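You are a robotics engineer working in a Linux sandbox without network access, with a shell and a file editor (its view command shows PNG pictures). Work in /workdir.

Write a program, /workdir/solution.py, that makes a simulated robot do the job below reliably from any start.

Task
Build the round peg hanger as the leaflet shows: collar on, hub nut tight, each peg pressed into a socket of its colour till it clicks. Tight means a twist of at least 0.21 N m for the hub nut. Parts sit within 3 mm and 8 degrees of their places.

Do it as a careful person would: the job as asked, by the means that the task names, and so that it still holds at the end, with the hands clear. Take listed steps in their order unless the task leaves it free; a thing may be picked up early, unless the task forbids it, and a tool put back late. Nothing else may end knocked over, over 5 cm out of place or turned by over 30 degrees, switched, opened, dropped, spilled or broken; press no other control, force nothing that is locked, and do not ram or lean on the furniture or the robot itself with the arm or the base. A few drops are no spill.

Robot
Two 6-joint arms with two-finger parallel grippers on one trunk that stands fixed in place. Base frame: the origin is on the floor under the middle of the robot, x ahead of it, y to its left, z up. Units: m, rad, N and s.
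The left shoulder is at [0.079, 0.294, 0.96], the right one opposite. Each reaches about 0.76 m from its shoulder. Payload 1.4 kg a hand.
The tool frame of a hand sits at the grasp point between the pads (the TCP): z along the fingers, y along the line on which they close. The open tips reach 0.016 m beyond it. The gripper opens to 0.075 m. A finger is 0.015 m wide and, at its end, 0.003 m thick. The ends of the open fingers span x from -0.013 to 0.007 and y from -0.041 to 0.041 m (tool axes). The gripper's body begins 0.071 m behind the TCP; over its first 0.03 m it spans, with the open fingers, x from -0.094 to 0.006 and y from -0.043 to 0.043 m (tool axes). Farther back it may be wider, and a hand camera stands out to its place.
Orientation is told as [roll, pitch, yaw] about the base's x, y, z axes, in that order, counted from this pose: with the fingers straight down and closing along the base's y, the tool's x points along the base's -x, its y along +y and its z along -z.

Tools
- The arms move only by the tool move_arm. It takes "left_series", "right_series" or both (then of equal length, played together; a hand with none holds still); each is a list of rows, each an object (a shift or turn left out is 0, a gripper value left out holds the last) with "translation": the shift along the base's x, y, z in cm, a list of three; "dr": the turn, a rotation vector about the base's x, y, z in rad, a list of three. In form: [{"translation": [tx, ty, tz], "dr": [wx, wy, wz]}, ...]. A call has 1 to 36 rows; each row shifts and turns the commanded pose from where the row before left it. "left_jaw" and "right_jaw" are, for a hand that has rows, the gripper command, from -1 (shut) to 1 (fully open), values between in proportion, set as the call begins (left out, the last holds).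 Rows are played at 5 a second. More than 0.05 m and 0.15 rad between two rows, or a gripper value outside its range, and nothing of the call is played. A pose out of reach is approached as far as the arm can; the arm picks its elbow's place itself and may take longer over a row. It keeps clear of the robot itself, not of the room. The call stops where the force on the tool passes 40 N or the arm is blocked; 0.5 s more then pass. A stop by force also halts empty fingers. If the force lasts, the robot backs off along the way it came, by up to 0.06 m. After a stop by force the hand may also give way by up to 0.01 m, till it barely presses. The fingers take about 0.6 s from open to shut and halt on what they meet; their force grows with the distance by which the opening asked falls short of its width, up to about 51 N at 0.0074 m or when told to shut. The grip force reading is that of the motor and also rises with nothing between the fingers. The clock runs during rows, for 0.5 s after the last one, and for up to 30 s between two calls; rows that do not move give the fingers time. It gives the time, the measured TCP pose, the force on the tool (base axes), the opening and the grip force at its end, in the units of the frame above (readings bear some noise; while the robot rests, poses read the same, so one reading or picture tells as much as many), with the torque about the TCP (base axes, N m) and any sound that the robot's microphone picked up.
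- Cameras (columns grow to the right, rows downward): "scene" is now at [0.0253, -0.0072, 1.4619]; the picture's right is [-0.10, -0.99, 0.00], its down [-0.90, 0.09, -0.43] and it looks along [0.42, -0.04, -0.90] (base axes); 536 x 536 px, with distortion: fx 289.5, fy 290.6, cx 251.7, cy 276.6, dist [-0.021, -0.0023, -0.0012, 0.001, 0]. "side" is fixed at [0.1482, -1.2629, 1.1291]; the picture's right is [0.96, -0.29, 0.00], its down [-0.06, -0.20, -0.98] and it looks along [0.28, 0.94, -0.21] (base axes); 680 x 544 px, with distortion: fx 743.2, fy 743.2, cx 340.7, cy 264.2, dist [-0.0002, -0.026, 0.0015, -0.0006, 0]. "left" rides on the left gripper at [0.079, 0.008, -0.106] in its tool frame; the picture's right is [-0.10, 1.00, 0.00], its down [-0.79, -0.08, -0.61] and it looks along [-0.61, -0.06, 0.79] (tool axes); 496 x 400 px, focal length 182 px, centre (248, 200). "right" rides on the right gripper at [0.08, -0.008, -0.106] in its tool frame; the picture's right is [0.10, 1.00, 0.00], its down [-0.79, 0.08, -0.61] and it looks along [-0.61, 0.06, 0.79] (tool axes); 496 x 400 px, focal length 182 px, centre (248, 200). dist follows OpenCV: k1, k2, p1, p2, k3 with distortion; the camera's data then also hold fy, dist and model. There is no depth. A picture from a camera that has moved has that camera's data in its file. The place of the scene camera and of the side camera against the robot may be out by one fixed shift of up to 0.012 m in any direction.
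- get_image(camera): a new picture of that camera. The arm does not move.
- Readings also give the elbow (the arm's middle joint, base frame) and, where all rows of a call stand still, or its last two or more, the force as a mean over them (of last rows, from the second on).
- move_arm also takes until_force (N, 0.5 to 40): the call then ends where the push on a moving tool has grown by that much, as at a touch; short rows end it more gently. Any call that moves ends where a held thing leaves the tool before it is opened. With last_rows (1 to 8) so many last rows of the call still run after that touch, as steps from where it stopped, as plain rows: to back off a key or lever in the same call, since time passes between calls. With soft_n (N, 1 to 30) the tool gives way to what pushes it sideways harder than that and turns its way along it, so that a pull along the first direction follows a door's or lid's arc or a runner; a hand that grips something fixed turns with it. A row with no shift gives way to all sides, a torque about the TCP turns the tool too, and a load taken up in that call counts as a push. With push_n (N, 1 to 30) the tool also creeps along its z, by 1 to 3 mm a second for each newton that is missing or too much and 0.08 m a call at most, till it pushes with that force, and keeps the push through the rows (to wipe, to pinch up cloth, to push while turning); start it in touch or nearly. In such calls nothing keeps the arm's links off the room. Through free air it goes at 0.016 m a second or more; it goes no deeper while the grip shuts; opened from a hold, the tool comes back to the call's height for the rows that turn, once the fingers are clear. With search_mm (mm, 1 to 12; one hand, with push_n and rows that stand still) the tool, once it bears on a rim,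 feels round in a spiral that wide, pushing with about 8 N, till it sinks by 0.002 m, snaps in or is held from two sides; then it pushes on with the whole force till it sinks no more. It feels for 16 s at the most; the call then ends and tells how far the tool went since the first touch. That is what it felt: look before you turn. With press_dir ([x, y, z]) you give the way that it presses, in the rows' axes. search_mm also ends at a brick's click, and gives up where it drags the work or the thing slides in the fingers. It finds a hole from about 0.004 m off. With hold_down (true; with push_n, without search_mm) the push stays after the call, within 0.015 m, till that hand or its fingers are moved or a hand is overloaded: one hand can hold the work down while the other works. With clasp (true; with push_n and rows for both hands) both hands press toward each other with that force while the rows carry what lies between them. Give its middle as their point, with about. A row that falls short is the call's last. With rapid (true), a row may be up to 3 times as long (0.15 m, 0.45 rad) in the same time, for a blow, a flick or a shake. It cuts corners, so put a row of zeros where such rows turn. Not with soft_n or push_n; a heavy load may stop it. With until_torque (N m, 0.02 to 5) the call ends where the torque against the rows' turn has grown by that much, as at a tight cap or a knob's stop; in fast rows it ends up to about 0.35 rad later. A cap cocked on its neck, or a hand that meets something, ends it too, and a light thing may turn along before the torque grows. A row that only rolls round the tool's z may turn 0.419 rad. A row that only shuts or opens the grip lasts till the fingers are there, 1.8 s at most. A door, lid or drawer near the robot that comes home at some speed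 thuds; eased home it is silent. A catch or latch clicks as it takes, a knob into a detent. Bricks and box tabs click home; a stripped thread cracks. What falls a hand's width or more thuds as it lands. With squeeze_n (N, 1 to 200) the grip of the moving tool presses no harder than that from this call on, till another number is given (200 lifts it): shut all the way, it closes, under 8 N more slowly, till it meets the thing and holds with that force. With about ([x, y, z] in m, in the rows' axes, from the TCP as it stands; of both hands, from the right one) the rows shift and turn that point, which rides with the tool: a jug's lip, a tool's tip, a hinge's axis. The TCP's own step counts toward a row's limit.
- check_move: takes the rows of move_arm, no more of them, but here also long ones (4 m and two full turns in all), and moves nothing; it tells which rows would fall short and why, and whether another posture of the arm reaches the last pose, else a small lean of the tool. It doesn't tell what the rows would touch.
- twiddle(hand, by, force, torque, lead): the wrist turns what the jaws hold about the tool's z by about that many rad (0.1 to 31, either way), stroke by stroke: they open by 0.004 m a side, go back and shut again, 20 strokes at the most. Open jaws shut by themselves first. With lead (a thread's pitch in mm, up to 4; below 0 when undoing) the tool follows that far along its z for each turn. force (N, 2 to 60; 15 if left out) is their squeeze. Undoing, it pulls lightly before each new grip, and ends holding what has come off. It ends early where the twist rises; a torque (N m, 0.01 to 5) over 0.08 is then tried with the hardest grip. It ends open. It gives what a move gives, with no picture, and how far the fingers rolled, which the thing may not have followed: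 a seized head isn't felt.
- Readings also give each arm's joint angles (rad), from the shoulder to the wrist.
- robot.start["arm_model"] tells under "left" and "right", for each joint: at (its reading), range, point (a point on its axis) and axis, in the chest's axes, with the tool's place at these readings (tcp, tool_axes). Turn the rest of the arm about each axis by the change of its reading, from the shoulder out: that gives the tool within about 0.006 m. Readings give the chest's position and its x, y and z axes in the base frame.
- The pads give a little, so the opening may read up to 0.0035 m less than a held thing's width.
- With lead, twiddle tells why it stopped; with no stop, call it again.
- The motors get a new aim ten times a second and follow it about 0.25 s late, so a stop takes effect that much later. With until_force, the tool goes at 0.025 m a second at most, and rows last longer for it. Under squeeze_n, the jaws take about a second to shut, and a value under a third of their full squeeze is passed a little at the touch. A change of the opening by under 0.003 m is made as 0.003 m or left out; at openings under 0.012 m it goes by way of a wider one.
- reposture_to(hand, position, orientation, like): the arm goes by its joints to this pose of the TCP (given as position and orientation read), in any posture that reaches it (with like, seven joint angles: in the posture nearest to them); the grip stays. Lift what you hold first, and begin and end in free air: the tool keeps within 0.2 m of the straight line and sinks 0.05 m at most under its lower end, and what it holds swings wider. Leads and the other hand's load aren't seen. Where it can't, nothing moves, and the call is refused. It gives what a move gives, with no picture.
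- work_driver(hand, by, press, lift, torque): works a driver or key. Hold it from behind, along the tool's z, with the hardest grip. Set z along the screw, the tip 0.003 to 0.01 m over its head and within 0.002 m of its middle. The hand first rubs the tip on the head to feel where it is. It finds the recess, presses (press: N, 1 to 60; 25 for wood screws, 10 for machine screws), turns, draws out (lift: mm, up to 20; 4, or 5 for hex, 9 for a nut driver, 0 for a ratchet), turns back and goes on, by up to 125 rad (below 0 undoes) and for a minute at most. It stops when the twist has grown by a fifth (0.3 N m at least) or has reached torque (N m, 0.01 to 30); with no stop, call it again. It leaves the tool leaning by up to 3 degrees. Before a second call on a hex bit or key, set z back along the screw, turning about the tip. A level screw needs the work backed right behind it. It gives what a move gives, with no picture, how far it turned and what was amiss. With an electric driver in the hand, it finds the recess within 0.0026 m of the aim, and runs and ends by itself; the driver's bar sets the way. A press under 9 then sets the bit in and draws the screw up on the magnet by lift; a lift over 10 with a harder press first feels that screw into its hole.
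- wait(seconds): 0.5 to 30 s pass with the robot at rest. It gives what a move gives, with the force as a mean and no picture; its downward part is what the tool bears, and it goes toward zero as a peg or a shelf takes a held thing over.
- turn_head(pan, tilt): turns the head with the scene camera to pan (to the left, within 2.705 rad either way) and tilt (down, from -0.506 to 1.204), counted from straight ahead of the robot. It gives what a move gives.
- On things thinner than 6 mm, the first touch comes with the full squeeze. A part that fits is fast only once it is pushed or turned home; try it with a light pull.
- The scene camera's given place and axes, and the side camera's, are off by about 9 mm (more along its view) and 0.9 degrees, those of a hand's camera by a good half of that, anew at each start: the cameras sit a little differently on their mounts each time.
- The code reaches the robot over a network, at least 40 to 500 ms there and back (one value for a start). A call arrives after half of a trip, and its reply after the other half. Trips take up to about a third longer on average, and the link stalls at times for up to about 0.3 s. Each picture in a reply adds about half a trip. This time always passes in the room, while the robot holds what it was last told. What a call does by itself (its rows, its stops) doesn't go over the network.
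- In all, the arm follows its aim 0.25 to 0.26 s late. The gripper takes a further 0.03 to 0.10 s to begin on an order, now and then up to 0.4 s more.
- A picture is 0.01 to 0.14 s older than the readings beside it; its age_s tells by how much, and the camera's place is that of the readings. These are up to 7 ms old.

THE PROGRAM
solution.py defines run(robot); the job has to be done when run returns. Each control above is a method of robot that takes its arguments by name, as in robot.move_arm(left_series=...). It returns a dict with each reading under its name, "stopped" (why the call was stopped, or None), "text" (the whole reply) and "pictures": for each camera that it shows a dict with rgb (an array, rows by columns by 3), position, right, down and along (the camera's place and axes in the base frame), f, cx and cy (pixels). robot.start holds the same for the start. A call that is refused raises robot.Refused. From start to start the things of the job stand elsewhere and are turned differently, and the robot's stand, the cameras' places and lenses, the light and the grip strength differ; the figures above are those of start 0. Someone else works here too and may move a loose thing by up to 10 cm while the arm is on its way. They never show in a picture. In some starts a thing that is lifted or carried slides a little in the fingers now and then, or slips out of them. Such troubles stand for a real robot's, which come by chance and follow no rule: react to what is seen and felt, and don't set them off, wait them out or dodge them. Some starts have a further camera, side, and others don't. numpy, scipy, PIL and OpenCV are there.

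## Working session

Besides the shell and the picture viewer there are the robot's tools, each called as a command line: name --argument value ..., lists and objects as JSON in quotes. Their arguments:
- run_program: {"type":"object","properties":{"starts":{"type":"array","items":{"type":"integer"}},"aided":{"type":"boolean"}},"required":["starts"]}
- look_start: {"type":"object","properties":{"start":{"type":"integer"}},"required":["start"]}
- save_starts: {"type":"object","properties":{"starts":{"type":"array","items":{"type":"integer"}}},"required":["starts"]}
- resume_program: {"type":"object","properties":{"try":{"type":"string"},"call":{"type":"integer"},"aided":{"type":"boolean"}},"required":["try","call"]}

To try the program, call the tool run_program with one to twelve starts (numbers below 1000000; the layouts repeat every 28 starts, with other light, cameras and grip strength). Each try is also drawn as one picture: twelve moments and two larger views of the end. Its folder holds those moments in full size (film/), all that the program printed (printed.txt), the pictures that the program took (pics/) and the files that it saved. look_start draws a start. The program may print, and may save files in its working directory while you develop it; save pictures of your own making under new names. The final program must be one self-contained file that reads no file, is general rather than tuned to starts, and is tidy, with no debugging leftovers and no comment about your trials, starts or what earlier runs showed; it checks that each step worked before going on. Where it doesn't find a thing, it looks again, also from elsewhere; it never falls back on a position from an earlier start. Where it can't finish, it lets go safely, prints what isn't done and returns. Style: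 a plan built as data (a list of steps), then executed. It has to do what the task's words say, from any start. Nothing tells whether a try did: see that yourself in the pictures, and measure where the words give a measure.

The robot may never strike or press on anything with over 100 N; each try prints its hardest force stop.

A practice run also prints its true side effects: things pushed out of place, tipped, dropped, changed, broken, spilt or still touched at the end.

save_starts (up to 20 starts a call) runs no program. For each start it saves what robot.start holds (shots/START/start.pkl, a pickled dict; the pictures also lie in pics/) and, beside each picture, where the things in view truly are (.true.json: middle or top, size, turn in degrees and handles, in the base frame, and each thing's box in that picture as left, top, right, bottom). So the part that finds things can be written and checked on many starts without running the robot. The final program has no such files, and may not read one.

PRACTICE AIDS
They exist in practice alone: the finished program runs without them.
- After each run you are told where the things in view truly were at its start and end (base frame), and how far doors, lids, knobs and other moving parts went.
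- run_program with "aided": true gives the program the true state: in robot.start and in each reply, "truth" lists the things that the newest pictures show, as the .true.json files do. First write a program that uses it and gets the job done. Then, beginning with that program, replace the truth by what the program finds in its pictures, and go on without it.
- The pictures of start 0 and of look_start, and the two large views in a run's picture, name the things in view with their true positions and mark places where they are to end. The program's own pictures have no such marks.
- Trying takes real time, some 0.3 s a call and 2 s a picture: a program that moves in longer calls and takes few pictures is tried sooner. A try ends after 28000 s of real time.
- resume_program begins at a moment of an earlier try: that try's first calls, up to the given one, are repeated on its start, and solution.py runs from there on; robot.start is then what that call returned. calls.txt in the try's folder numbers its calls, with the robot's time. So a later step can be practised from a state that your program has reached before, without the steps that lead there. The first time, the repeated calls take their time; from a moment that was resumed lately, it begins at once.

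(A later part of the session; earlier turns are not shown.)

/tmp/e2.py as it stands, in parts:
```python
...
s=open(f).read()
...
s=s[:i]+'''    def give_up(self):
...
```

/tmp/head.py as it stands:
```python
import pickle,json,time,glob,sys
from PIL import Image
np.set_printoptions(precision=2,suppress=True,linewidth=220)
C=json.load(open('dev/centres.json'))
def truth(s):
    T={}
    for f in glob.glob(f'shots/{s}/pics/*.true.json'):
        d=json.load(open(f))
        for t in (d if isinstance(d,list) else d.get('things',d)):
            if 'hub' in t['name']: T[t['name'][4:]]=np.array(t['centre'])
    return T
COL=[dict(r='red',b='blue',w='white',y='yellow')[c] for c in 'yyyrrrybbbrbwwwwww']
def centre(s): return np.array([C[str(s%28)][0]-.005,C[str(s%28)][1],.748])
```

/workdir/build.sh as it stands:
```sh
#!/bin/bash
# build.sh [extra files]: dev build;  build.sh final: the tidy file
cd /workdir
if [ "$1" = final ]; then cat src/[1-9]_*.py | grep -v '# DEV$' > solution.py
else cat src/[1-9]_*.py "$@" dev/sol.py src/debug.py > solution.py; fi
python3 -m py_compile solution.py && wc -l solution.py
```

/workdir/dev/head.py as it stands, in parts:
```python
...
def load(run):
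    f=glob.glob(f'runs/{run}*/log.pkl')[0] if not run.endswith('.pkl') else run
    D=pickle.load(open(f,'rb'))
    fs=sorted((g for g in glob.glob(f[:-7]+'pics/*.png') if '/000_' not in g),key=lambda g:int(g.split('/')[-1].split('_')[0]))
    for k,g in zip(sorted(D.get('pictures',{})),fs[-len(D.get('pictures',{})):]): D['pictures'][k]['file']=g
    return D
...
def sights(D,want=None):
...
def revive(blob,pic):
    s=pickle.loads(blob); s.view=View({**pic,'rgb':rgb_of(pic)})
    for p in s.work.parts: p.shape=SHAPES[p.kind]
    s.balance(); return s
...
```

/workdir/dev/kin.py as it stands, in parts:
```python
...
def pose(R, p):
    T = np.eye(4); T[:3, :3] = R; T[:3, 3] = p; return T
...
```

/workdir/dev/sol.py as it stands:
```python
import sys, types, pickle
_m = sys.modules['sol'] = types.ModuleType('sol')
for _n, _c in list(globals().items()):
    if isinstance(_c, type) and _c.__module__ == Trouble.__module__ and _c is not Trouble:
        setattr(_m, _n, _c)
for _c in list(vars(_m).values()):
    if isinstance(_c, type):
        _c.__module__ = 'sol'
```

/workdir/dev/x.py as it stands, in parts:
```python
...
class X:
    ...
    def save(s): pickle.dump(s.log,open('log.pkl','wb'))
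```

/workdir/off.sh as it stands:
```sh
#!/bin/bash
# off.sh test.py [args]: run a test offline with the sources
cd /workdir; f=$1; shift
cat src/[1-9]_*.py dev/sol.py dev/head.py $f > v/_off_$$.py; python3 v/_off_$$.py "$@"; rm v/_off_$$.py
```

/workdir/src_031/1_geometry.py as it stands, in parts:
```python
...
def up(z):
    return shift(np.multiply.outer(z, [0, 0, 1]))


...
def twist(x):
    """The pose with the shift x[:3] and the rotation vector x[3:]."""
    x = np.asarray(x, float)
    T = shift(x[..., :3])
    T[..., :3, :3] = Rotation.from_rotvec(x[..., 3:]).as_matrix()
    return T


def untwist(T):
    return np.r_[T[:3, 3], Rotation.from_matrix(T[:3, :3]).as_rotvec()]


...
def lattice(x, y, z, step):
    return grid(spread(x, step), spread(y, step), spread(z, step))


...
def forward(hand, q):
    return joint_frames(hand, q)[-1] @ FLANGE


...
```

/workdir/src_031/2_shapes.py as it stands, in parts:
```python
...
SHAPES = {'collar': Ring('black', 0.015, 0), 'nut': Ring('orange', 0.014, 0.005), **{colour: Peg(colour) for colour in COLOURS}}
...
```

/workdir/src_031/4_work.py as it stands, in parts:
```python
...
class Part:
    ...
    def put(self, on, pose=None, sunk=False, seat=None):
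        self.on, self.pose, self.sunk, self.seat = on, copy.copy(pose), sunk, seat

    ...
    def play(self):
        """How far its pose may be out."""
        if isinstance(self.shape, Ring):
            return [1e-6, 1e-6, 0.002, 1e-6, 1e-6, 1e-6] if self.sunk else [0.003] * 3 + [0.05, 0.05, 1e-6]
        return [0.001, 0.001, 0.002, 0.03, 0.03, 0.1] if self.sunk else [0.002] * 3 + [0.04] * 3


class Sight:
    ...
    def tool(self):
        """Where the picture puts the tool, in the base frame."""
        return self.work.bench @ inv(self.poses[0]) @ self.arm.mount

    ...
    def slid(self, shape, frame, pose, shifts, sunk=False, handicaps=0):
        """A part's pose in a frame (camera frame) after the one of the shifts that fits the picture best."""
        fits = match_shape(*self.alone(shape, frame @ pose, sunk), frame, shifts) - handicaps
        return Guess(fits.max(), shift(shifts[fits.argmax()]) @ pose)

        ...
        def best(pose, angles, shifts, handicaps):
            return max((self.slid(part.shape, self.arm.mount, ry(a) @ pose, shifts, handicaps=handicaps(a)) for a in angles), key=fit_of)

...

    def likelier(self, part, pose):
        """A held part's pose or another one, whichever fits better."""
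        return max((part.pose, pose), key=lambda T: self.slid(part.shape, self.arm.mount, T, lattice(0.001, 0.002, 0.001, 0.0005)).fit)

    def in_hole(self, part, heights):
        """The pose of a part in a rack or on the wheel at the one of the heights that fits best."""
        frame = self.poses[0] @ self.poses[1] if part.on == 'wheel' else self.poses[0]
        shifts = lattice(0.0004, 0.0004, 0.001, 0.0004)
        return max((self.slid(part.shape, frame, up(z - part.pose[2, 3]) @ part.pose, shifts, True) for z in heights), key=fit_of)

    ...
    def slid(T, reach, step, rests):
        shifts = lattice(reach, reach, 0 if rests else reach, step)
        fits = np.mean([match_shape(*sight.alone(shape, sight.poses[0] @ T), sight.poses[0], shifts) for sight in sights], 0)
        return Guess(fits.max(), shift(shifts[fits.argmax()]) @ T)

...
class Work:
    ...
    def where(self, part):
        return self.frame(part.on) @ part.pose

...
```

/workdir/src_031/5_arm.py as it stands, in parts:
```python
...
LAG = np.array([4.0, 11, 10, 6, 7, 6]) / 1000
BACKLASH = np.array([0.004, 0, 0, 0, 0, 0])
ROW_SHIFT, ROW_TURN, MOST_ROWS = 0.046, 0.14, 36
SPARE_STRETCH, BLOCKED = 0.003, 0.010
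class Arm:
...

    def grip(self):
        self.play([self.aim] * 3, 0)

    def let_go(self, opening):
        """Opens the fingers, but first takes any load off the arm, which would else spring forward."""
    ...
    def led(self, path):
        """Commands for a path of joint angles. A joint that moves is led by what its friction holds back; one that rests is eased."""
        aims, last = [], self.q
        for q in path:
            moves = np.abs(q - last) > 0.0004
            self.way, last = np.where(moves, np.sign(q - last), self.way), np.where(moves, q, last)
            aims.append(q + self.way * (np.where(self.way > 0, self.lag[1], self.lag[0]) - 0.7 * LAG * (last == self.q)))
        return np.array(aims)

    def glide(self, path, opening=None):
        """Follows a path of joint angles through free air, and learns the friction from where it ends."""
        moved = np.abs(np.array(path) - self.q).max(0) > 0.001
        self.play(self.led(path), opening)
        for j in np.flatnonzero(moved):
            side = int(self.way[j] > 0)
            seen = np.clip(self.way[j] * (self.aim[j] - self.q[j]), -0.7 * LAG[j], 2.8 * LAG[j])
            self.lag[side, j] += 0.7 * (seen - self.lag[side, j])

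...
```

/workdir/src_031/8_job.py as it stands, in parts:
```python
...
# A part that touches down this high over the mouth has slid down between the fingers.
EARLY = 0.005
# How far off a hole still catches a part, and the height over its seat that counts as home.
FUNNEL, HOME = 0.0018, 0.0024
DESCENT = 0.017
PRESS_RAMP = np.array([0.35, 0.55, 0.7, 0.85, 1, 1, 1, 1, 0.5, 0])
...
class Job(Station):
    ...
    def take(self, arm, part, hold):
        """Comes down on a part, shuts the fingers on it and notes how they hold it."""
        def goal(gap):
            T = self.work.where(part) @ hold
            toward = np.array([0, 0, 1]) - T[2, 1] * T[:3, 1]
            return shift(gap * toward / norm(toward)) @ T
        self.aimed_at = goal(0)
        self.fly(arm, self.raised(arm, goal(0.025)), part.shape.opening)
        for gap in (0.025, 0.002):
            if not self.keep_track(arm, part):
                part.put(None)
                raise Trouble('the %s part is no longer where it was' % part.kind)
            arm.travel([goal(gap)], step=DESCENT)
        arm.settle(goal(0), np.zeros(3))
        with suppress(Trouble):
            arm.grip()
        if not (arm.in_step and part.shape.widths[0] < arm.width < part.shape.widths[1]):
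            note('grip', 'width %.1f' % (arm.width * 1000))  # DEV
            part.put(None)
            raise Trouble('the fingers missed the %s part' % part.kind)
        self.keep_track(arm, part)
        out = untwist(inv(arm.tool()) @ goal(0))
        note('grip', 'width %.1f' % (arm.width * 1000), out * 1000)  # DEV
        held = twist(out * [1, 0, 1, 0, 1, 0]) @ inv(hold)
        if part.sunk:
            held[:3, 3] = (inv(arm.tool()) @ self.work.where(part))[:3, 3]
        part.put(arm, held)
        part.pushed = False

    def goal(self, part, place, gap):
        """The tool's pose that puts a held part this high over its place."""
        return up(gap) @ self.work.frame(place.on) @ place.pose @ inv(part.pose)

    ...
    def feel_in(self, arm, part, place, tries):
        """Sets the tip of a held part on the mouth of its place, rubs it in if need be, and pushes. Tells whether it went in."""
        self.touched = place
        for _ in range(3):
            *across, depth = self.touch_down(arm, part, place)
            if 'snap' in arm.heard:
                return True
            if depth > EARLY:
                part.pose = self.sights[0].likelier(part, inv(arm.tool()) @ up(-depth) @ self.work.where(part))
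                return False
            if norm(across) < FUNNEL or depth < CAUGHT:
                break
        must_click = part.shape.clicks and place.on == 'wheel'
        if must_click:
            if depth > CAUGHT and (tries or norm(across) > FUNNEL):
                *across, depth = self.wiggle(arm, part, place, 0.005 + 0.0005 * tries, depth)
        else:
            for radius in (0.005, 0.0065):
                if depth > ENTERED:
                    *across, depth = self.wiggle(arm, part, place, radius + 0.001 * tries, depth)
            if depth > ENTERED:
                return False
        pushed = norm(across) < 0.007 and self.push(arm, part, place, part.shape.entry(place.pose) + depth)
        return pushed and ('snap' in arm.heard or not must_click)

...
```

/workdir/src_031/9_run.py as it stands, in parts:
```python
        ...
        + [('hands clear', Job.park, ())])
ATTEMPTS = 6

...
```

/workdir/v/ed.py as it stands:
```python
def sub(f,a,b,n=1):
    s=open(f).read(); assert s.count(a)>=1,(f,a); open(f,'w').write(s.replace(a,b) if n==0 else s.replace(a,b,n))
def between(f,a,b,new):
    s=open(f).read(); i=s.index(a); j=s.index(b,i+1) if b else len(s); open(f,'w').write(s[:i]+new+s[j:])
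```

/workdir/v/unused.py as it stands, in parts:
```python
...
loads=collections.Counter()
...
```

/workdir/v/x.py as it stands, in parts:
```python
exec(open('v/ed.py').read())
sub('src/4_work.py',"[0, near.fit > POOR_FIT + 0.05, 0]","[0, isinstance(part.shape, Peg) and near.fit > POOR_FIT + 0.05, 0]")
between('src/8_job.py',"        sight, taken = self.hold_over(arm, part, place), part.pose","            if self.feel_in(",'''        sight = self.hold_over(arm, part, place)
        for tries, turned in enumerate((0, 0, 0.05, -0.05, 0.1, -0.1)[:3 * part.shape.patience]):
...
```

```bash
cd /workdir && python3 - <<'EOF'
import glob,json
d='runs/031_start1013'
calls=[l.split() for l in open(d+'/calls.txt')]
im=[(int(c[0]),float(c[1])) for c in calls if c[3]=='get_image']
fs=sorted((g for g in glob.glob(d+'/pics/*.png') if '/000_' not in g),key=lambda g:int(g.split('/')[-1].split('_')[0]))
print(len(im),len(fs))
for (c,t),f in zip(im,fs):
    if 545<t<800:
        j=json.load(open(f[:-4]+'.json')); print(c,t,f.split('/')[-1][:-4],[round(x*1000) for x in j['position']],end=' | ')
print()
print([ (c[0],c[1],c[3]) for c in calls if c[3] not in('get_image','move_arm','check_move')])
EOF
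cat mont.py | head -20
```

```text
235 235
334 554.0 375_right [263, 110, 947] | 336 556.0 377_right [271, 115, 892] | 342 561.8 383_right [276, 122, 887] | 345 567.6 386_right [411, -152, 1005] | 347 570.2 388_right [405, -160, 910] | 349 572.6 390_right [406, -160, 901] | 351 573.8 392_right [405, -158, 901] | 353 576.0 394_right [404, -159, 893] | 356 579.4 398_right [394, -154, 870] | 358 583.3 400_right [406, -154, 910] | 360 585.6 402_right [407, -155, 902] | 362 587.0 404_right [406, -155, 902] | 364 589.2 406_right [403, -157, 895] | 367 592.8 409_right [394, -160, 872] | 369 596.7 411_right [406, -156, 910] | 371 599.1 413_right [405, -159, 896] | 373 601.3 415_right [403, -160, 888] | 376 605.0 418_right [396, -154, 878] | 379 608.8 421_right [391, -161, 867] | 381 612.9 424_right [404, -159, 903] | 383 615.2 426_right [411, -152, 906] | 385 616.8 428_right [410, -151, 907] | 387 619.1 430_right [408, -151, 898] | 390 622.2 433_right [392, -156, 874] | 392 626.7 435_right [415, -153, 918] | 394 629.3 437_right [409, -156, 889] | 396 630.5 439_right [409, -156, 889] | 398 631.7 441_right [408, -156, 889] | 400 634.0 443_right [406, -157, 881] | 404 639.0 447_right [405, -151, 897] | 410 647.5 454_right [274, -28, 995] | 412 650.1 456_right [275, -25, 895] | 414 652.5 458_right [276, -24, 890] | 416 653.7 460_right [276, -22, 890] | 418 656.0 462_right [275, -24, 883] | 421 659.2 465_right [271, -29, 875] | 423 662.0 467_right [280, -22, 901] | 425 664.5 469_right [281, -20, 890] | 427 666.7 471_right [280, -21, 884] | 430 670.2 474_right [273, -25, 867] | 432 673.5 476_right [278, -23, 898] | 434 675.7 478_right [280, -18, 888] | 436 677.1 480_right [278, -19, 885] | 438 679.3 482_right [277, -22, 876] | 442 684.6 487_right [278, -22, 892] | 448 693.0 493_right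 [412, -148, 987] | 450 695.5 495_right [410, -148, 893] | 452 698.3 497_right [410, -157, 883] | 454 699.5 499_right [411, -160, 883] | 456 700.7 501_right [407, -162, 881] | 458 701.9 503_right [407, -162, 881] | 460 704.1 505_right [406, -162, 876] | 463 708.0 508_right [398, -155, 858] | 465 711.2 510_right [406, -154, 892] | 467 713.5 512_right [409, -155, 884] | 469 714.8 514_right [410, -156, 884] | 471 717.0 516_right [408, -156, 876] | 474 721.0 520_right [398, -155, 859] | 476 724.3 522_right [408, -153, 893] | 478 726.7 524_right [409, -154, 880] | 480 727.9 526_right [408, -153, 878] | 482 730.4 528_right [406, -155, 870] | 486 736.4 532_right [408, -157, 885] | 492 745.9 538_right [360, -438, 979] | 494 748.8 540_right [350, -435, 881] | 496 751.2 542_right [353, -438, 874] | 498 752.4 544_right [354, -438, 874] | 500 753.6 546_right [353, -439, 874] | 502 755.9 548_right [350, -437, 866] | 504 759.1 551_right [342, -436, 850] | 506 762.3 553_right [351, -436, 882] | 508 764.7 555_right [351, -438, 871] | 510 765.9 557_right [352, -437, 872] | 512 768.2 559_right [350, -438, 866] | 514 771.4 561_right [342, -435, 850] | 516 774.4 563_right [350, -437, 881] | 518 776.8 565_right [350, -438, 867] | 520 778.0 567_right [351, -438, 868] | 522 780.3 569_right [348, -436, 859] | 524 783.3 571_right [343, -436, 845] | 526 786.4 573_right [349, -437, 876] | 528 789.0 575_right [354, -437, 878] | 530 791.3 577_right [352, -437, 872] | 532 794.5 579_right [346, -435, 856] | 534 797.6 581_right [351, -438, 888] | 
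[('1', '1.8', 'reposture_to'), ('2', '3.4', 'reposture_to'), ('3', '4.8', 'turn_head'), ('407', '643.4', 'reposture_to'), ('445', '689.0', 'reposture_to'), ('489', '740.8', 'reposture_to')]
import sys
from PIL import Image, ImageDraw
# usage: mont.py out cols scale [crop l,t,r,b] files
out=sys.argv[1];cols=int(sys.argv[2]);sc=float(sys.argv[3]);fs=sys.argv[4:]
crop=None
if fs[0].count(',')==3: crop=tuple(map(int,fs[0].split(',')));fs=fs[1:]
ims=[]
for f in fs:
    im=Image.open(f).convert('RGB')
    if crop: im=im.crop(crop)
    im=im.resize((int(im.width*sc),int(im.height*sc)),Image.LANCZOS)
    ImageDraw.Draw(im).text((3,3),f.split('/')[-1],fill=(255,0,255)); ims.append(im)
w=max(i.width for i in ims);h=max(i.height for i in ims)
W=Image.new('RGB',(w*cols,h*((len(ims)+cols-1)//cols)))
for k,im in enumerate(ims): W.paste(im,(k%cols*w,k//cols*h))
W.save(out)
```

```bash
cd /workdir && p=runs/031_start1013/pics; python3 mont.py v/a.png 4 2 170,60,330,280 $(for n in 375 377 383 386 388 392 394 398 400 406 409 421; do echo $p/${n}_right.png; done); sed -n 336,345p runs/031_start1013/calls.txt
```

```text
336 556.0 s get_image
337 557.6 s move_arm
338 558.5 s move_arm
339 559.3 s move_arm
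340 560.2 s move_arm
341 561.7 s move_arm
342 561.8 s get_image
343 563.3 s move_arm
344 567.4 s move_arm
345 567.6 s get_image
```

View /workdir/v/a.png

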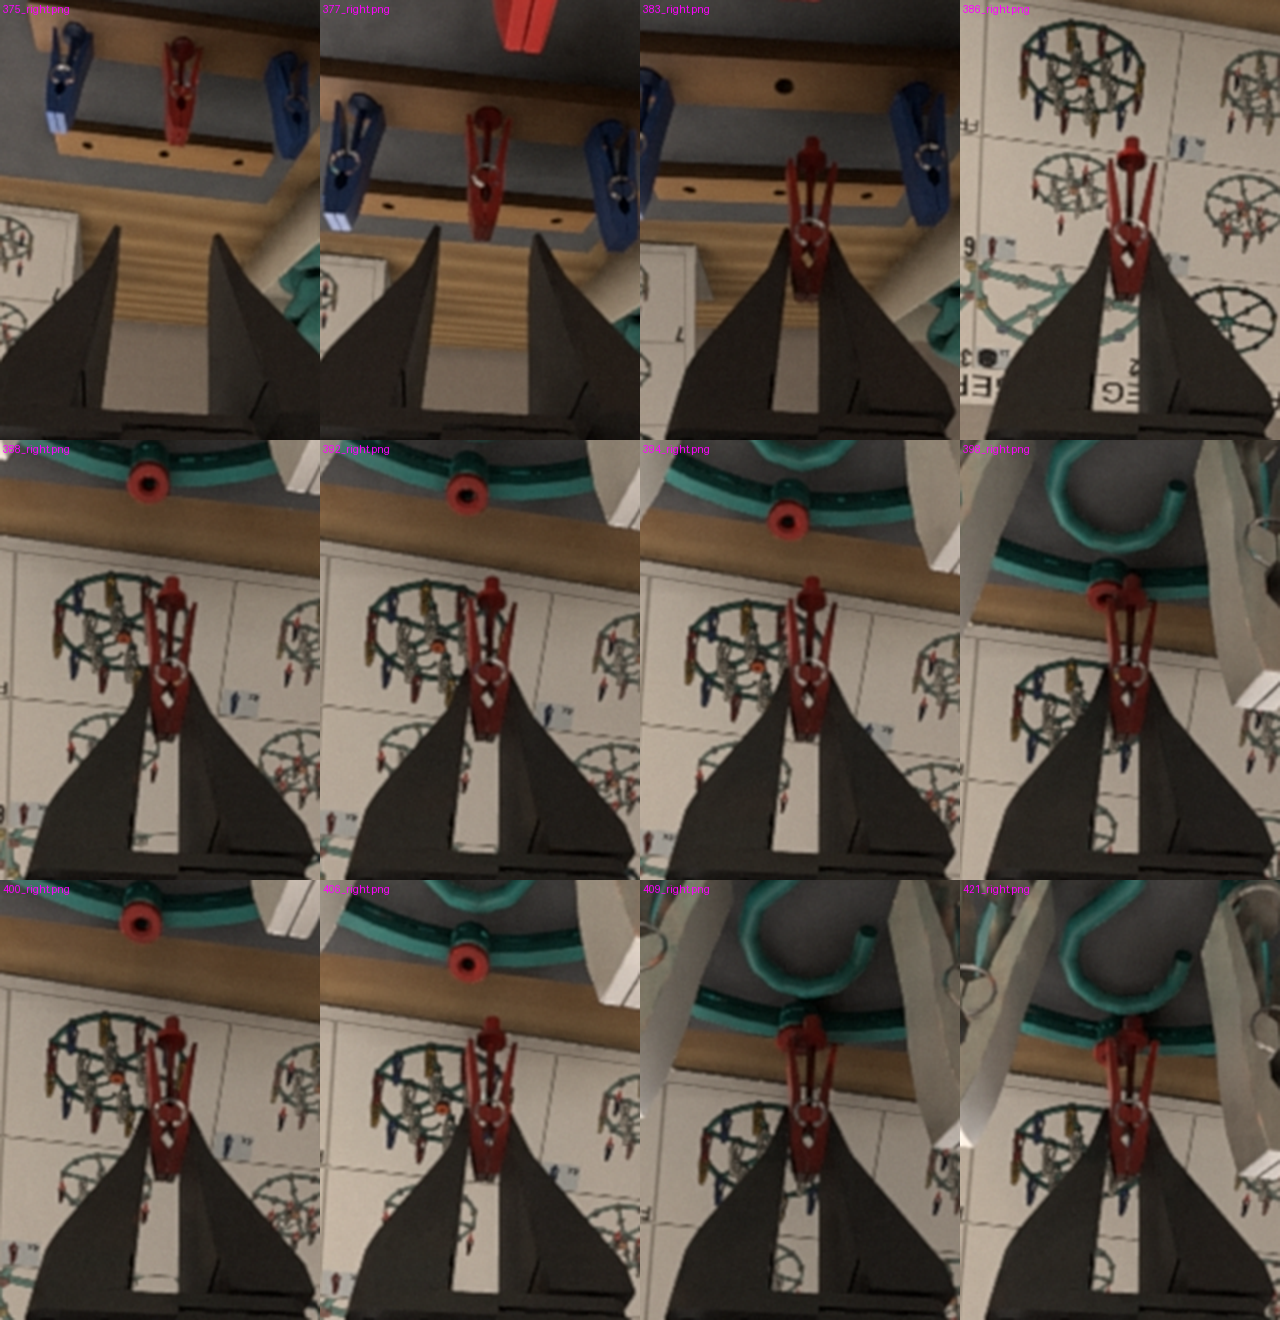

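```bash
cd /workdir && python3 - <<'EOF'
import glob,re,numpy as np
R=[]
for f in sorted(glob.glob('runs/02[5-9]*/notes.txt')+glob.glob('runs/030*/notes.txt')):
    nud=[]
    for l in open(f):
        w=re.sub(r'[\[\],]',' ',l).split()
        if len(w)<3: continue
        if w[2]=='way': nud=[]; kind=w[3]; tilt=w[w.index('tilt')+1]
        if w[2]=='nudge': nud.append(' '.join(w[3:]))
        if w[2]=='grip' and len(w)>8:
            o=np.array(list(map(float,w[5:11]))); R.append((np.linalg.norm(o[:3]),f.split('/')[1],w[0],kind,tilt,o[:3],len(nud),nud[-2:]))
R.sort(key=lambda r:-r[0]); print(len(R), np.percentile([r[0] for r in R],[50,90,99]))
for r in R[:10]: print('%.1f'%r[0],*r[1:])
print(np.bincount([r[6] for r in R]))
EOF
python3 - <<'EOF'
import glob,json
for d in ('runs/031_start1013','runs/031_start1033'):
  d='/workdir/'+d
  calls=[l.split() for l in open(d+'/calls.txt')]
  im=[(int(c[0]),float(c[1])) for c in calls if c[3]=='get_image']
  fs=sorted((g for g in glob.glob(d+'/pics/*.png') if '/000_' not in g),key=lambda g:int(g.split('/')[-1].split('_')[0]))
  for (c,t),f in zip(im,fs):
    j=json.load(open(f[:-4]+'.json'))
    if 'right' in f and j['position'][1]>0.08 and c>200 and c<400: print(c,t,f.split('/')[-1][:-4],[round(x*1000) for x in j['position']],[round(x,3) for x in j['along']],j.get('age_s'))
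EOF
```

```text
1113 [1.48660687 2.4714367  4.40353865]
10.8 026_start226 116 collar 40 [ 7.  -0.8 -8.2] 1 ['1.6 1. -0.9 -> -0.4 -0.3 0.5']
6.5 025_start413 89 nut 70 [-6.5 -0.2  0.6] 6 ['1.5 -1.1 -5.3 -> 2.1 -1.1 -5.5', '2.1 -1.1 -5.5 -> 2. -1. -5.5']
5.7 028_start581 63 nut 65 [-1.   5.   2.6] 4 ['0.5 -0.8 -2.8 -> 0.5 -0.8 -3.', '0.5 -0.8 -3. -> 0.3 -0.8 -3.']
5.5 026_start230 218 white 140 [ 3.7 -0.2 -4. ] 1 ['0.6 0. -2.8 -> -0.8 0.2 -0.7']
4.8 029_start665 92 nut 45 [ 1.9 -0.3 -4.4] 1 ['2.8 2.3 -0.4 -> 0.3 1. 1.3']
4.8 025_start221 323 white 20 [-3.3 -0.6 -3.4] 5 ['1.2 -0.7 2.3 -> 1. -1.8 3.3', '1. -1.8 3.3 -> 2.2 -0.4 3.2']
4.7 028_start555 572 red 70 [ 2.1  2.9 -3. ] 2 ['1.4 1.5 -0.8 -> 0.6 1.7 1.', '0.6 1.7 1. -> -0.9 -0.8 0.8']
4.6 025_start175 109 nut 60 [-3.4  1.4  2.8] 7 ['2.4 -0.6 -5.2 -> 2.4 -0.9 -5.4', '2.4 -0.9 -5.4 -> 2.4 -0.7 -5.1']
4.6 025_start210 62 nut 10 [-4.1  0.2  2.1] 5 ['0.5 -1. -3.8 -> 0.5 -1. -3.8', '0.5 -1. -3.8 -> 0.4 -1.1 -3.8']
4.5 025_start205 591 yellow 15 [ 2.1  0.6 -3.9] 4 ['-0.4 0.6 2.1 -> -2.1 0.7 1.7', '-2.1 0.7 1.7 -> -2.2 -0.1 1.9']
[163 606 249  67  19   7   1   1]
334 554.0 375_right [263, 110, 947] [0.905, 0.153, -0.397] 0.043
336 556.0 377_right [271, 115, 892] [0.906, 0.145, -0.397] 0.024
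342 561.8 383_right [276, 122, 887] [0.929, 0.148, -0.34] 0.054
355 602.1 393_right [266, 120, 933] [0.957, 0.067, -0.282] 0.036
357 603.9 395_right [266, 124, 876] [0.96, 0.073, -0.272] 0.047
362 608.1 401_right [266, 127, 850] [0.965, 0.07, -0.255] 0.046
382 634.9 421_right [208, 122, 973] [0.811, 0.062, -0.581] 0.015
384 636.7 423_right [207, 123, 920] [0.811, 0.086, -0.579] 0.026
388 640.3 428_right [205, 124, 890] [0.808, 0.08, -0.583] 0.043
```

```bash
cd /workdir && cat > v/gr.py <<'EOF'
R=[]
for d in sorted(glob.glob('runs/029*')+glob.glob('runs/030*')):
    D=pickle.load(open(d+'/log.pkl','rb'))
    for m in D['moves']:
        if m['who']=='grip':
            lead=(m['a0']-m['q0'])/LAG; h=m['hand']
            mv=(forward(h,m['q'])-forward(h,m['q0']))[:3,3]*1000; ld=(forward(h,m['a0'])-forward(h,m['q0']))[:3,3]*1000
            R.append(np.r_[lead,mv,ld,m['width']*1000,int(d.split('start')[1]),m['call']])
    del D
R=np.array(R); np.save('/tmp/gr.npy',R); print(len(R))
print('lead/LAG pct',np.percentile(np.abs(R[:,:6]),[50,90,99,100],axis=0))
print('signed J2,J3',np.percentile(R[:,1:3],[1,10,50,90,99],axis=0).T)
print('move',np.percentile(norm(R[:,6:9],axis=1),[50,90,99,100]),'lead z',np.percentile(R[:,11],[0,1,10,50,90,99,100]))
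for r in R[np.argsort(-norm(R[:,6:9],axis=1))[:8]]: print(r)
print()
for r in R[np.argsort(-R[:,11])[:8]]: print(r)
EOF
./off.sh v/gr.py; awk '$1>=205 && $1<=345' runs/031_start1013/calls.txt | awk '{d=$2-p; p=$2; printf "%s%.1f ", ($4=="get_image"?"|":""), d}' | fold -w 200
```

```text
836
lead/LAG pct [[0.54 0.85 0.4  1.04 0.49 0.9 ]
 [1.17 1.46 1.27 2.24 1.2  1.72]
 [1.72 2.18 2.92 3.3  1.81 2.39]
 [2.32 3.14 6.92 5.29 2.89 2.88]]
signed J2,J3 [[-1.84  0.04  0.81  1.38  2.02]
 [-2.74 -1.09 -0.06  0.71  1.65]]
move [0.7  1.54 2.68 6.25] lead z [-10.8   -9.24  -6.48  -2.72   0.02   9.48  13.41]
[ -0.23   0.24  -0.52   0.26  -0.09   1.37   3.06   1.03   5.35   1.01  -0.13  -0.01  26.2  667.   120.  ]
[ -0.97   1.14   1.18  -1.34  -0.63   0.87  -1.71  -0.47  -4.08  -3.66  -2.66  -9.27  16.3  653.   373.  ]
[  0.4    0.75   2.01  -3.03   0.15  -0.22  -0.26  -0.4   -4.13  -2.3   -1.78  -9.31  13.3  657.   383.  ]
[  0.18   0.8    0.81  -0.48   1.27   1.02   0.25  -1.18  -3.37  -0.87   2.9   -6.71  26.1  648.    89.  ]
[ -0.33   0.79   0.97  -1.01   0.29  -1.02  -1.04   0.58  -3.21  -2.82   1.11  -6.1   16.3  669.   379.  ]
[ -0.24   0.78  -0.18  -3.39   0.92  -1.38   2.71  -1.62   1.1    3.57  -0.59  -1.09  28.5  648.    23.  ]
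[ -0.23   1.     0.46   0.1    0.64   0.9   -1.95   0.46  -2.57  -3.31   0.84  -4.27  11.3  736.   646.  ]
[  1.56  -1.88   1.29  -1.67  -0.44   1.12  -0.29   1.71   2.14  -1.53   2.79   7.68  13.3  669.   405.  ]

[ -0.66  -2.06  -0.52  -1.53   0.44   1.15   0.06  -0.3   -0.06   2.02  -2.71  13.41  16.4  648.   338.  ]
[  1.52  -2.16   0.08  -2.6   -0.95   0.01  -0.68   0.25  -1.31   3.63   0.43  13.21  16.4  648.   333.  ]
[  0.5   -2.41   0.49  -2.51  -0.82  -0.29  -0.63  -0.22  -0.99   2.03  -0.89  13.09  16.4  648.   353.  ]
[  0.49  -1.77  -0.62   0.05  -0.61  -1.86   0.23   0.05   0.12   4.25  -0.19  13.05  16.5  695.   270.  ]
[  0.64  -1.14  -2.29   2.21   0.62   0.51   0.92   0.7    0.33   2.37   4.33  12.2   26.2  646.    76.  ]
[  0.58  -2.01  -0.38   0.07  -0.85   0.52   0.82   0.6    1.62   3.88   1.87  12.04  26.4  695.    85.  ]
[  0.51  -2.28   0.87  -1.83  -1.49  -1.93   0.72  -0.45   1.04   3.22  -0.54  11.9   16.2  695.   296.  ]
[ -0.49  -1.39  -0.36   0.74   0.96  -0.89  -0.18  -0.31   1.54   1.95  -0.55   9.65  16.1  667.   407.  ]
|380.7 2.0 |0.2 1.1 |0.2 1.1 |0.1 1.2 |0.2 2.1 |0.1 0.4 3.1 1.3 1.2 4.4 4.1 |0.2 1.7 |0.1 1.5 1.9 |0.1 1.5 4.1 |0.1 2.5 |0.2 2.0 |0.2 1.1 |0.1 2.1 |0.2 0.4 3.4 1.3 1.3 3.3 |0.2 1.8 |0.2 1.3 0.9 0.9 1.
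4 |0.2 1.5 3.2 |0.2 2.5 |0.1 2.2 |0.2 1.0 |0.2 2.1 |0.1 0.4 3.0 1.3 1.3 6.5 3.0 |0.2 1.7 |0.1 1.3 0.9 1.4 |0.3 1.4 3.1 |0.2 2.5 |0.1 2.2 |0.1 1.1 |0.2 2.1 |0.2 0.4 3.0 1.3 1.3 3.3 |0.2 1.6 |0.2 1.2 1.
5 |0.2 1.4 4.7 |0.2 2.5 |0.2 2.0 |0.2 2.0 |0.2 0.5 3.0 1.3 1.3 3.7 |0.2 1.9 |0.2 1.2 1.5 |0.2 1.5 3.7 |0.1 2.5 |0.2 2.0 |0.2 1.0 |0.2 2.1 |0.2 0.4 3.0 1.3 1.3 3.9 |0.2 1.8 |0.2 1.6 0.9 0.8 0.9 1.5 |0.
1 1.5 4.1 |0.2 
```

```bash
cd /workdir && cat > solution.py <<'EOF'
def show(tag, r):
    print(tag, {k[6:]: r[k] for k in r if k.startswith('right_') and 'elbow' not in k}, {k: v for k, v in r.items() if not k.startswith(('right_', 'left_', 'chest', 'head')) and k not in ('text', 'pictures', 'arm_model', 'truth')})


def run(robot):
    show('start', robot.start)
    zero = [{'translation': [0, 0, 0], 'dr': [0, 0, 0]}] * 3
    show('still', robot.move_arm(right_series=zero))
    show('grip', robot.move_arm(right_series=zero, right_jaw=-1))
    robot.get_image(camera='right')
EOF
```

```text
(no output)
```

resume_program --try "031_start1013" --call 340

```text
start 1013: the program ran to its end; ended at 563 s after 3 calls; force stops 0; side effects: hanger peg10 is still touched; picture: runs/032_start1013/film.png
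truly, at the start (base frame, m): hub collar middle [0.271, 0.072, 0.756], turned -21.0 degrees; hub nut middle [0.4, -0.576, 0.748], turned 23.0 degrees; hanger peg middle [0.315, 0.072, 0.785], turned -90.0 degrees; hanger peg middle [0.315, -0.427, 0.785], turned -90.0 degrees; hanger peg middle [0.395, 0.182, 0.785], turned -90.0 degrees; hanger peg middle [0.315, 0.127, 0.785], turned -90.0 degrees; hanger peg middle [0.315, -0.482, 0.785], turned -90.0 degrees; hanger peg middle [0.395, 0.072, 0.785], turned -90.0 degrees; hanger peg middle [0.315, 0.182, 0.785], turned -90.0 degrees; hanger peg middle [0.315, -0.372, 0.785], turned -90.0 degrees; hanger peg middle [0.395, -0.427, 0.785], turned -90.0 degrees; hanger peg middle [0.395, 0.127, 0.785], turned -90.0 degrees; hanger peg middle [0.395, -0.482, 0.785], turned -90.0 degrees; hanger peg middle [0.395, -0.372, 0.785], turned -90.0 degrees; large hanger peg middle [0.475, 0.072, 0.792], turned -90.0 degrees; large hanger peg middle [0.475, 0.127, 0.792], turned -90.0 degrees
truly, at the end (base frame, m): hub collar middle [0.394, -0.151, 0.768], turned -38.0 degrees; hub nut middle [0.394, -0.151, 0.784], turned 82.0 degrees; hanger peg middle [0.315, 0.072, 0.785], turned -90.0 degrees; hanger peg middle [0.315, -0.427, 0.785], turned -90.0 degrees; hanger peg middle [0.395, 0.182, 0.785], turned -90.0 degrees; hanger peg middle [0.315, 0.127, 0.785], turned -90.0 degrees; hanger peg middle [0.315, -0.482, 0.785], turned -90.0 degrees; hanger peg middle [0.395, 0.072, 0.785], turned -90.0 degrees; hanger peg middle [0.315, 0.182, 0.785], turned -90.0 degrees; hanger peg middle [0.315, -0.372, 0.785], turned -90.0 degrees; hanger peg middle [0.395, -0.427, 0.785], turned -90.0 degrees; hanger peg middle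 [0.395, 0.127, 0.786], turned -90.0 degrees; hanger peg middle [0.395, -0.482, 0.785], turned -90.0 degrees; hanger peg middle [0.395, -0.372, 0.785], turned -90.0 degrees; large hanger peg middle [0.453, -0.185, 0.797], turned -89.0 degrees; large hanger peg middle [0.394, -0.083, 0.797], turned -90.0 degrees
start {'position': [0.3903, 0.1321, 0.8105], 'orientation': [0.021, -0.51, 0.057], 'wrist_force': [-3.4, -6.0, -2.3], 'ft_torque': [0.16, 0.08, -0.07], 'width': 0.0361, 'grip_force': 0.1, 'joint angles': [0.977, 1.005, 0.0, 1.023, 0.768, 1.957, 0.846]} {'stopped': None, 't': 560.2, "right joints allow a turn about the tool's z of": [1.222, -2.967]}
still {'position': [0.3907, 0.1321, 0.8109], 'orientation': [0.022, -0.51, 0.056], 'wrist_force': [-0.6, -0.8, -2.8], 'mean force': [-0.3, -1.09, -2.08], 'ft_torque': [0.08, 0.06, -0.05], 'width': 0.0361, 'grip_force': 0.0, 'joint angles': [0.976, 1.005, 0.0, 1.023, 0.768, 1.955, 0.846]} {'stopped': None, 't': 561.5, "right joints allow a turn about the tool's z of": [1.222, -2.967]}
grip {'position': [0.3918, 0.1337, 0.8131], 'orientation': [0.03, -0.519, 0.052], 'wrist_force': [4.2, 6.1, -0.4], 'mean force': [3.61, 6.06, -0.68], 'ft_torque': [0.0, 0.08, 0.01], 'width': 0.0127, 'grip_force': 52.0, 'joint angles': [0.977, 1.002, 0.0, 1.023, 0.763, 1.958, 0.846]} {'stopped': None, 't': 562.9, "right joints allow a turn about the tool's z of": [1.222, -2.967]}
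```

```bash
cd /workdir && cat > solution.py <<'EOF'
def show(tag, r):
    print(tag, {k[6:]: r[k] for k in r if k.startswith('right_') and 'elbow' not in k}, {k: v for k, v in r.items() if not k.startswith(('right_', 'left_', 'chest', 'head')) and k not in ('text', 'pictures', 'arm_model', 'truth')})


def run(robot):
    show('start', robot.start)
    zero = [{'translation': [0, 0, 0], 'dr': [0, 0, 0]}] * 3
    show('grip', robot.move_arm(right_series=zero, right_jaw=-1))
    show('again', robot.move_arm(right_series=zero, right_jaw=-1))
    robot.get_image(camera='right')
EOF
```

```text
(no output)
```

resume_program --try "031_start1013" --call 340

```text
start 1013: the program ran to its end; ended at 563 s after 3 calls; force stops 0; side effects: hanger peg10 is still touched; hanger peg10 does not stay where it was left; picture: runs/033_start1013/film.png
truly, at the start (base frame, m): hub collar middle [0.271, 0.072, 0.756], turned -21.0 degrees; hub nut middle [0.4, -0.576, 0.748], turned 23.0 degrees; hanger peg middle [0.315, 0.072, 0.785], turned -90.0 degrees; hanger peg middle [0.315, -0.427, 0.785], turned -90.0 degrees; hanger peg middle [0.395, 0.182, 0.785], turned -90.0 degrees; hanger peg middle [0.315, 0.127, 0.785], turned -90.0 degrees; hanger peg middle [0.315, -0.482, 0.785], turned -90.0 degrees; hanger peg middle [0.395, 0.072, 0.785], turned -90.0 degrees; hanger peg middle [0.315, 0.182, 0.785], turned -90.0 degrees; hanger peg middle [0.315, -0.372, 0.785], turned -90.0 degrees; hanger peg middle [0.395, -0.427, 0.785], turned -90.0 degrees; hanger peg middle [0.395, 0.127, 0.785], turned -90.0 degrees; hanger peg middle [0.395, -0.482, 0.785], turned -90.0 degrees; hanger peg middle [0.395, -0.372, 0.785], turned -90.0 degrees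; large hanger peg middle [0.475, 0.072, 0.792], turned -90.0 degrees; large hanger peg middle [0.475, 0.127, 0.792], turned -90.0 degrees
truly, at the end (base frame, m): hub collar middle [0.394, -0.151, 0.768], turned -38.0 degrees; hub nut middle [0.394, -0.151, 0.784], turned 82.0 degrees; hanger peg middle [0.315, 0.072, 0.785], turned -90.0 degrees; hanger peg middle [0.315, -0.427, 0.785], turned -90.0 degrees; hanger peg middle [0.395, 0.182, 0.785], turned -90.0 degrees; hanger peg middle [0.315, 0.127, 0.785], turned -90.0 degrees; hanger peg middle [0.315, -0.482, 0.785], turned -90.0 degrees; hanger peg middle [0.395, 0.072, 0.785], turned -90.0 degrees; hanger peg middle [0.315, 0.182, 0.785], turned -90.0 degrees; hanger peg middle [0.315, -0.372, 0.785], turned -90.0 degrees; hanger peg middle [0.395, -0.427, 0.785], turned -90.0 degrees; hanger peg middle [0.402, 0.137, 0.814], turned -91.0 degrees; hanger peg middle [0.395, -0.482, 0.785], turned -90.0 degrees; hanger peg middle [0.395, -0.372, 0.785], turned -90.0 degrees; large hanger peg middle [0.453, -0.185, 0.797], turned -89.0 degrees; large hanger peg middle [0.394, -0.083, 0.797], turned -90.0 degrees
start {'position': [0.3903, 0.1321, 0.8105], 'orientation': [0.021, -0.51, 0.057], 'wrist_force': [-3.4, -6.0, -2.3], 'ft_torque': [0.16, 0.08, -0.07], 'width': 0.0361, 'grip_force': 0.1, 'joint angles': [0.977, 1.005, 0.0, 1.023, 0.768, 1.957, 0.846]} {'stopped': None, 't': 560.2, "right joints allow a turn about the tool's z of": [1.222, -2.967]}
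grip {'position': [0.3977, 0.1416, 0.8401], 'orientation': [0.082, -0.56, 0.024], 'wrist_force': [-0.2, -2.0, 2.8], 'mean force': [0.19, 0.37, 1.14], 'ft_torque': [0.05, -0.03, -0.02], 'width': 0.0129, 'grip_force': 52.3, 'joint angles': [0.977, 0.955, 0.0, 1.018, 0.752, 1.965, 0.846]} {'stopped': None, 't': 561.7, "right joints allow a turn about the tool's z of": [1.222, -2.967]}
again {'position': [0.3976, 0.1414, 0.8399], 'orientation': [0.082, -0.56, 0.024], 'wrist_force': [-0.8, -1.8, 2.1], 'mean force': [-1.05, -1.24, 2.42], 'ft_torque': [0.05, 0.0, 0.0], 'width': 0.0129, 'grip_force': 52.0, 'joint angles': [0.977, 0.955, 0.0, 1.018, 0.752, 1.965, 0.846]} {'stopped': None, 't': 562.9, "right joints allow a turn about the tool's z of": [1.222, -2.967]}
```

```bash
cd /workdir && cat > /tmp/e5.py <<'EOF'
exec(open('v/ed.py').read())
f='src/5_arm.py'
sub(f,"""    def grip(self):
        self.play([self.aim] * 3, 0)
""",'''    def grip(self):
        """Shuts the fingers with the joints eased, since one that is on the verge of slipping may jump at the jolt."""
        self.play([np.clip(self.aim, self.q - EASE, self.q + EASE)] * 3, 0)
''')
sub(f,"BACKLASH = np.array([0.004, 0, 0, 0, 0, 0])\n","EASE, BACKLASH = 0.7 * LAG, np.array([0.004, 0, 0, 0, 0, 0])\n")
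sub(f,"- 0.7 * LAG * (last == self.q)))","- EASE * (last == self.q)))")
sub(f,"(self.aim[j] - self.q[j]), -0.7 * LAG[j], 2.8 * LAG[j])","(self.aim[j] - self.q[j]), -EASE[j], 2.8 * LAG[j])")
f='src/4_work.py'
between(f,"    def likelier(","    def in_hole(",'''    def likeliest(self, part, poses):
        """A held part's pose or one of these others, whichever fits best."""
        shifts = lattice(0.001, 0.002, 0.001, 0.0005)
        return max([part.pose, *poses], key=lambda pose: self.slid(part.shape, self.arm.mount, pose, shifts).fit)

''')
f='src/8_job.py'
sub(f,"self.sights[0].likelier(part, inv(arm.tool()) @ up(-depth) @ self.work.where(part))","self.sights[0].likeliest(part, [inv(arm.tool()) @ up(-depth) @ self.work.where(part)])")
sub(f,"""        out = untwist(inv(arm.tool()) @ goal(0))
""","""        out = untwist(inv(arm.tool()) @ goal(0)) * [1, 0, 1, 0, 1, 0]
""")
sub(f,"held = twist(out * [1, 0, 1, 0, 1, 0]) @ inv(hold)","held = twist(out) @ inv(hold)")
sub(f,"""        part.put(arm, held)
        part.pushed = False
""","""        part.put(arm, held)
        part.pushed = False
        if norm(out[:3]) > JUMP:
            part.pose = self.sights[0].likeliest(part, twist(np.outer(np.arange(0, 1, 0.1), out)) @ inv(hold))
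""")
sub(f,"EARLY = 0.005\n","EARLY = 0.005\n# A hand that is this far off its goal after a grip may have taken the part along.\nJUMP = 0.007\n")
sub('src/9_run.py',"ATTEMPTS = 6","ATTEMPTS = 8")
EOF
python3 /tmp/e5.py && ./build.sh final && python3 v/unused.py && cat > v/jump.py <<'EOF'
import re
# after-grip pictures: the true pose lies k0 of the way along a made-up jump; which one is chosen?
E=[]
for d in ['runs/030_start648','runs/030_start738','runs/029_start667']:
    D=load(d+'/log.pkl')
    ns=[int(l.split()[0]) for l in open(d+'/notes.txt') if l.split()[2:3]==['grip']]
    for n in ns:
        c,m,b=[e for e in D['sights'] if e[0]==n][-1]; s=revive(b,D['pictures'][m]); arm=s.arm
        nxt=pickle.loads([e for e in D['sights'] if e[0]>n][0][2]); p=[p for p in nxt.work.parts if isinstance(p.on,Arm)]
        if not p: continue
        p=p[0]; p.shape=SHAPES[p.kind]; true=p.pose.copy()
        out=np.r_[-arm.tool()[2,:3]*0.028*[1,0,1],0,-0.05,0]; row=[]
        for k0 in (0,0.5,1):
            nominal=inv(twist(k0*out))@true; p.pose=twist(out)@nominal
            T=s.likeliest(p,twist(np.outer(np.arange(0,1,0.1),out))@nominal); row.append(norm((T-true)[:3,3])*1000)
        E.append(row)
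        if max(row)>3: print(d,n,p.kind,np.array(row))
E=np.array(E); print(len(E),(E<1).mean(0),(E<3.5).mean(0))
EOF
./off.sh v/jump.py
```

```text
1875 solution.py
unused def run
unused arg solids eye
unused arg entry place
undefined set()
runs/030_start648 287 white [5.61 8.4  0.  ]
runs/030_start648 451 red [ 8.41 11.19  0.  ]
runs/030_start738 331 white [0.   5.59 5.58]
runs/029_start667 348 white [0.   8.38 8.36]
runs/029_start667 378 white [13.99  8.39  8.38]
runs/029_start667 408 white [27.99 14.01 16.79]
runs/029_start667 539 yellow [27.76 13.87  0.  ]
61 [0.84 0.56 0.69] [0.92 0.89 0.93]
```

```bash
cd /workdir && ./build.sh final && python3 v/unused.py; wc -l solution.py; diff final_031.py solution.py; python3 -c "import ast;ast.parse(open('solution.py').read());print('ok')"; ls
```

```text
1875 solution.py
unused def run
unused arg solids eye
unused arg entry place
undefined set()
1875 solution.py
789,791c789,792
<     def likelier(self, part, pose):
<         """A held part's pose or another one, whichever fits better."""
<         return max((part.pose, pose), key=lambda T: self.slid(part.shape, self.arm.mount, T, lattice(0.001, 0.002, 0.001, 0.0005)).fit)
---
>     def likeliest(self, part, poses):
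>         """A held part's pose or one of these others, whichever fits best."""
>         shifts = lattice(0.001, 0.002, 0.001, 0.0005)
>         return max([part.pose, *poses], key=lambda pose: self.slid(part.shape, self.arm.mount, pose, shifts).fit)
932c933
< BACKLASH = np.array([0.004, 0, 0, 0, 0, 0])
---
> EASE, BACKLASH = 0.7 * LAG, np.array([0.004, 0, 0, 0, 0, 0])
1030c1031,1032
<         self.play([self.aim] * 3, 0)
---
>         """Shuts the fingers with the joints eased, since one that is on the verge of slipping may jump at the jolt."""
>         self.play([np.clip(self.aim, self.q - EASE, self.q + EASE)] * 3, 0)
1066c1068
<             aims.append(q + self.way * (np.where(self.way > 0, self.lag[1], self.lag[0]) - 0.7 * LAG * (last == self.q)))
---
>             aims.append(q + self.way * (np.where(self.way > 0, self.lag[1], self.lag[0]) - EASE * (last == self.q)))
1075c1077
<             seen = np.clip(self.way[j] * (self.aim[j] - self.q[j]), -0.7 * LAG[j], 2.8 * LAG[j])
---
>             seen = np.clip(self.way[j] * (self.aim[j] - self.q[j]), -EASE[j], 2.8 * LAG[j])
1416a1419,1420
> # A hand that is this far off its goal after a grip may have taken the part along.
> JUMP = 0.007
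1539,1540c1543,1544
<         out = untwist(inv(arm.tool()) @ goal(0))
<         held = twist(out * [1, 0, 1, 0, 1, 0]) @ inv(hold)
---
>         out = untwist(inv(arm.tool()) @ goal(0)) * [1, 0, 1, 0, 1, 0]
>         held = twist(out) @ inv(hold)
1544a1549,1550
>         if norm(out[:3]) > JUMP:
>             part.pose = self.sights[0].likeliest(part, twist(np.outer(np.arange(0, 1, 0.1), out)) @ inv(hold))
1612c1618
<                 part.pose = self.sights[0].likelier(part, inv(arm.tool()) @ up(-depth) @ self.work.where(part))
---
>                 part.pose = self.sights[0].likeliest(part, [inv(arm.tool()) @ up(-depth) @ self.work.where(part)])
1846c1852
< ATTEMPTS = 6
---
> ATTEMPTS = 8
ok
__pycache__
build.sh
dev
final_031.py
mont.py
n.sh
off.sh
pics
runs
shots
solution.py
src
src_021
src_022
src_025
src_027
src_028
src_029
src_030
src_031
st.py
start0
v
```

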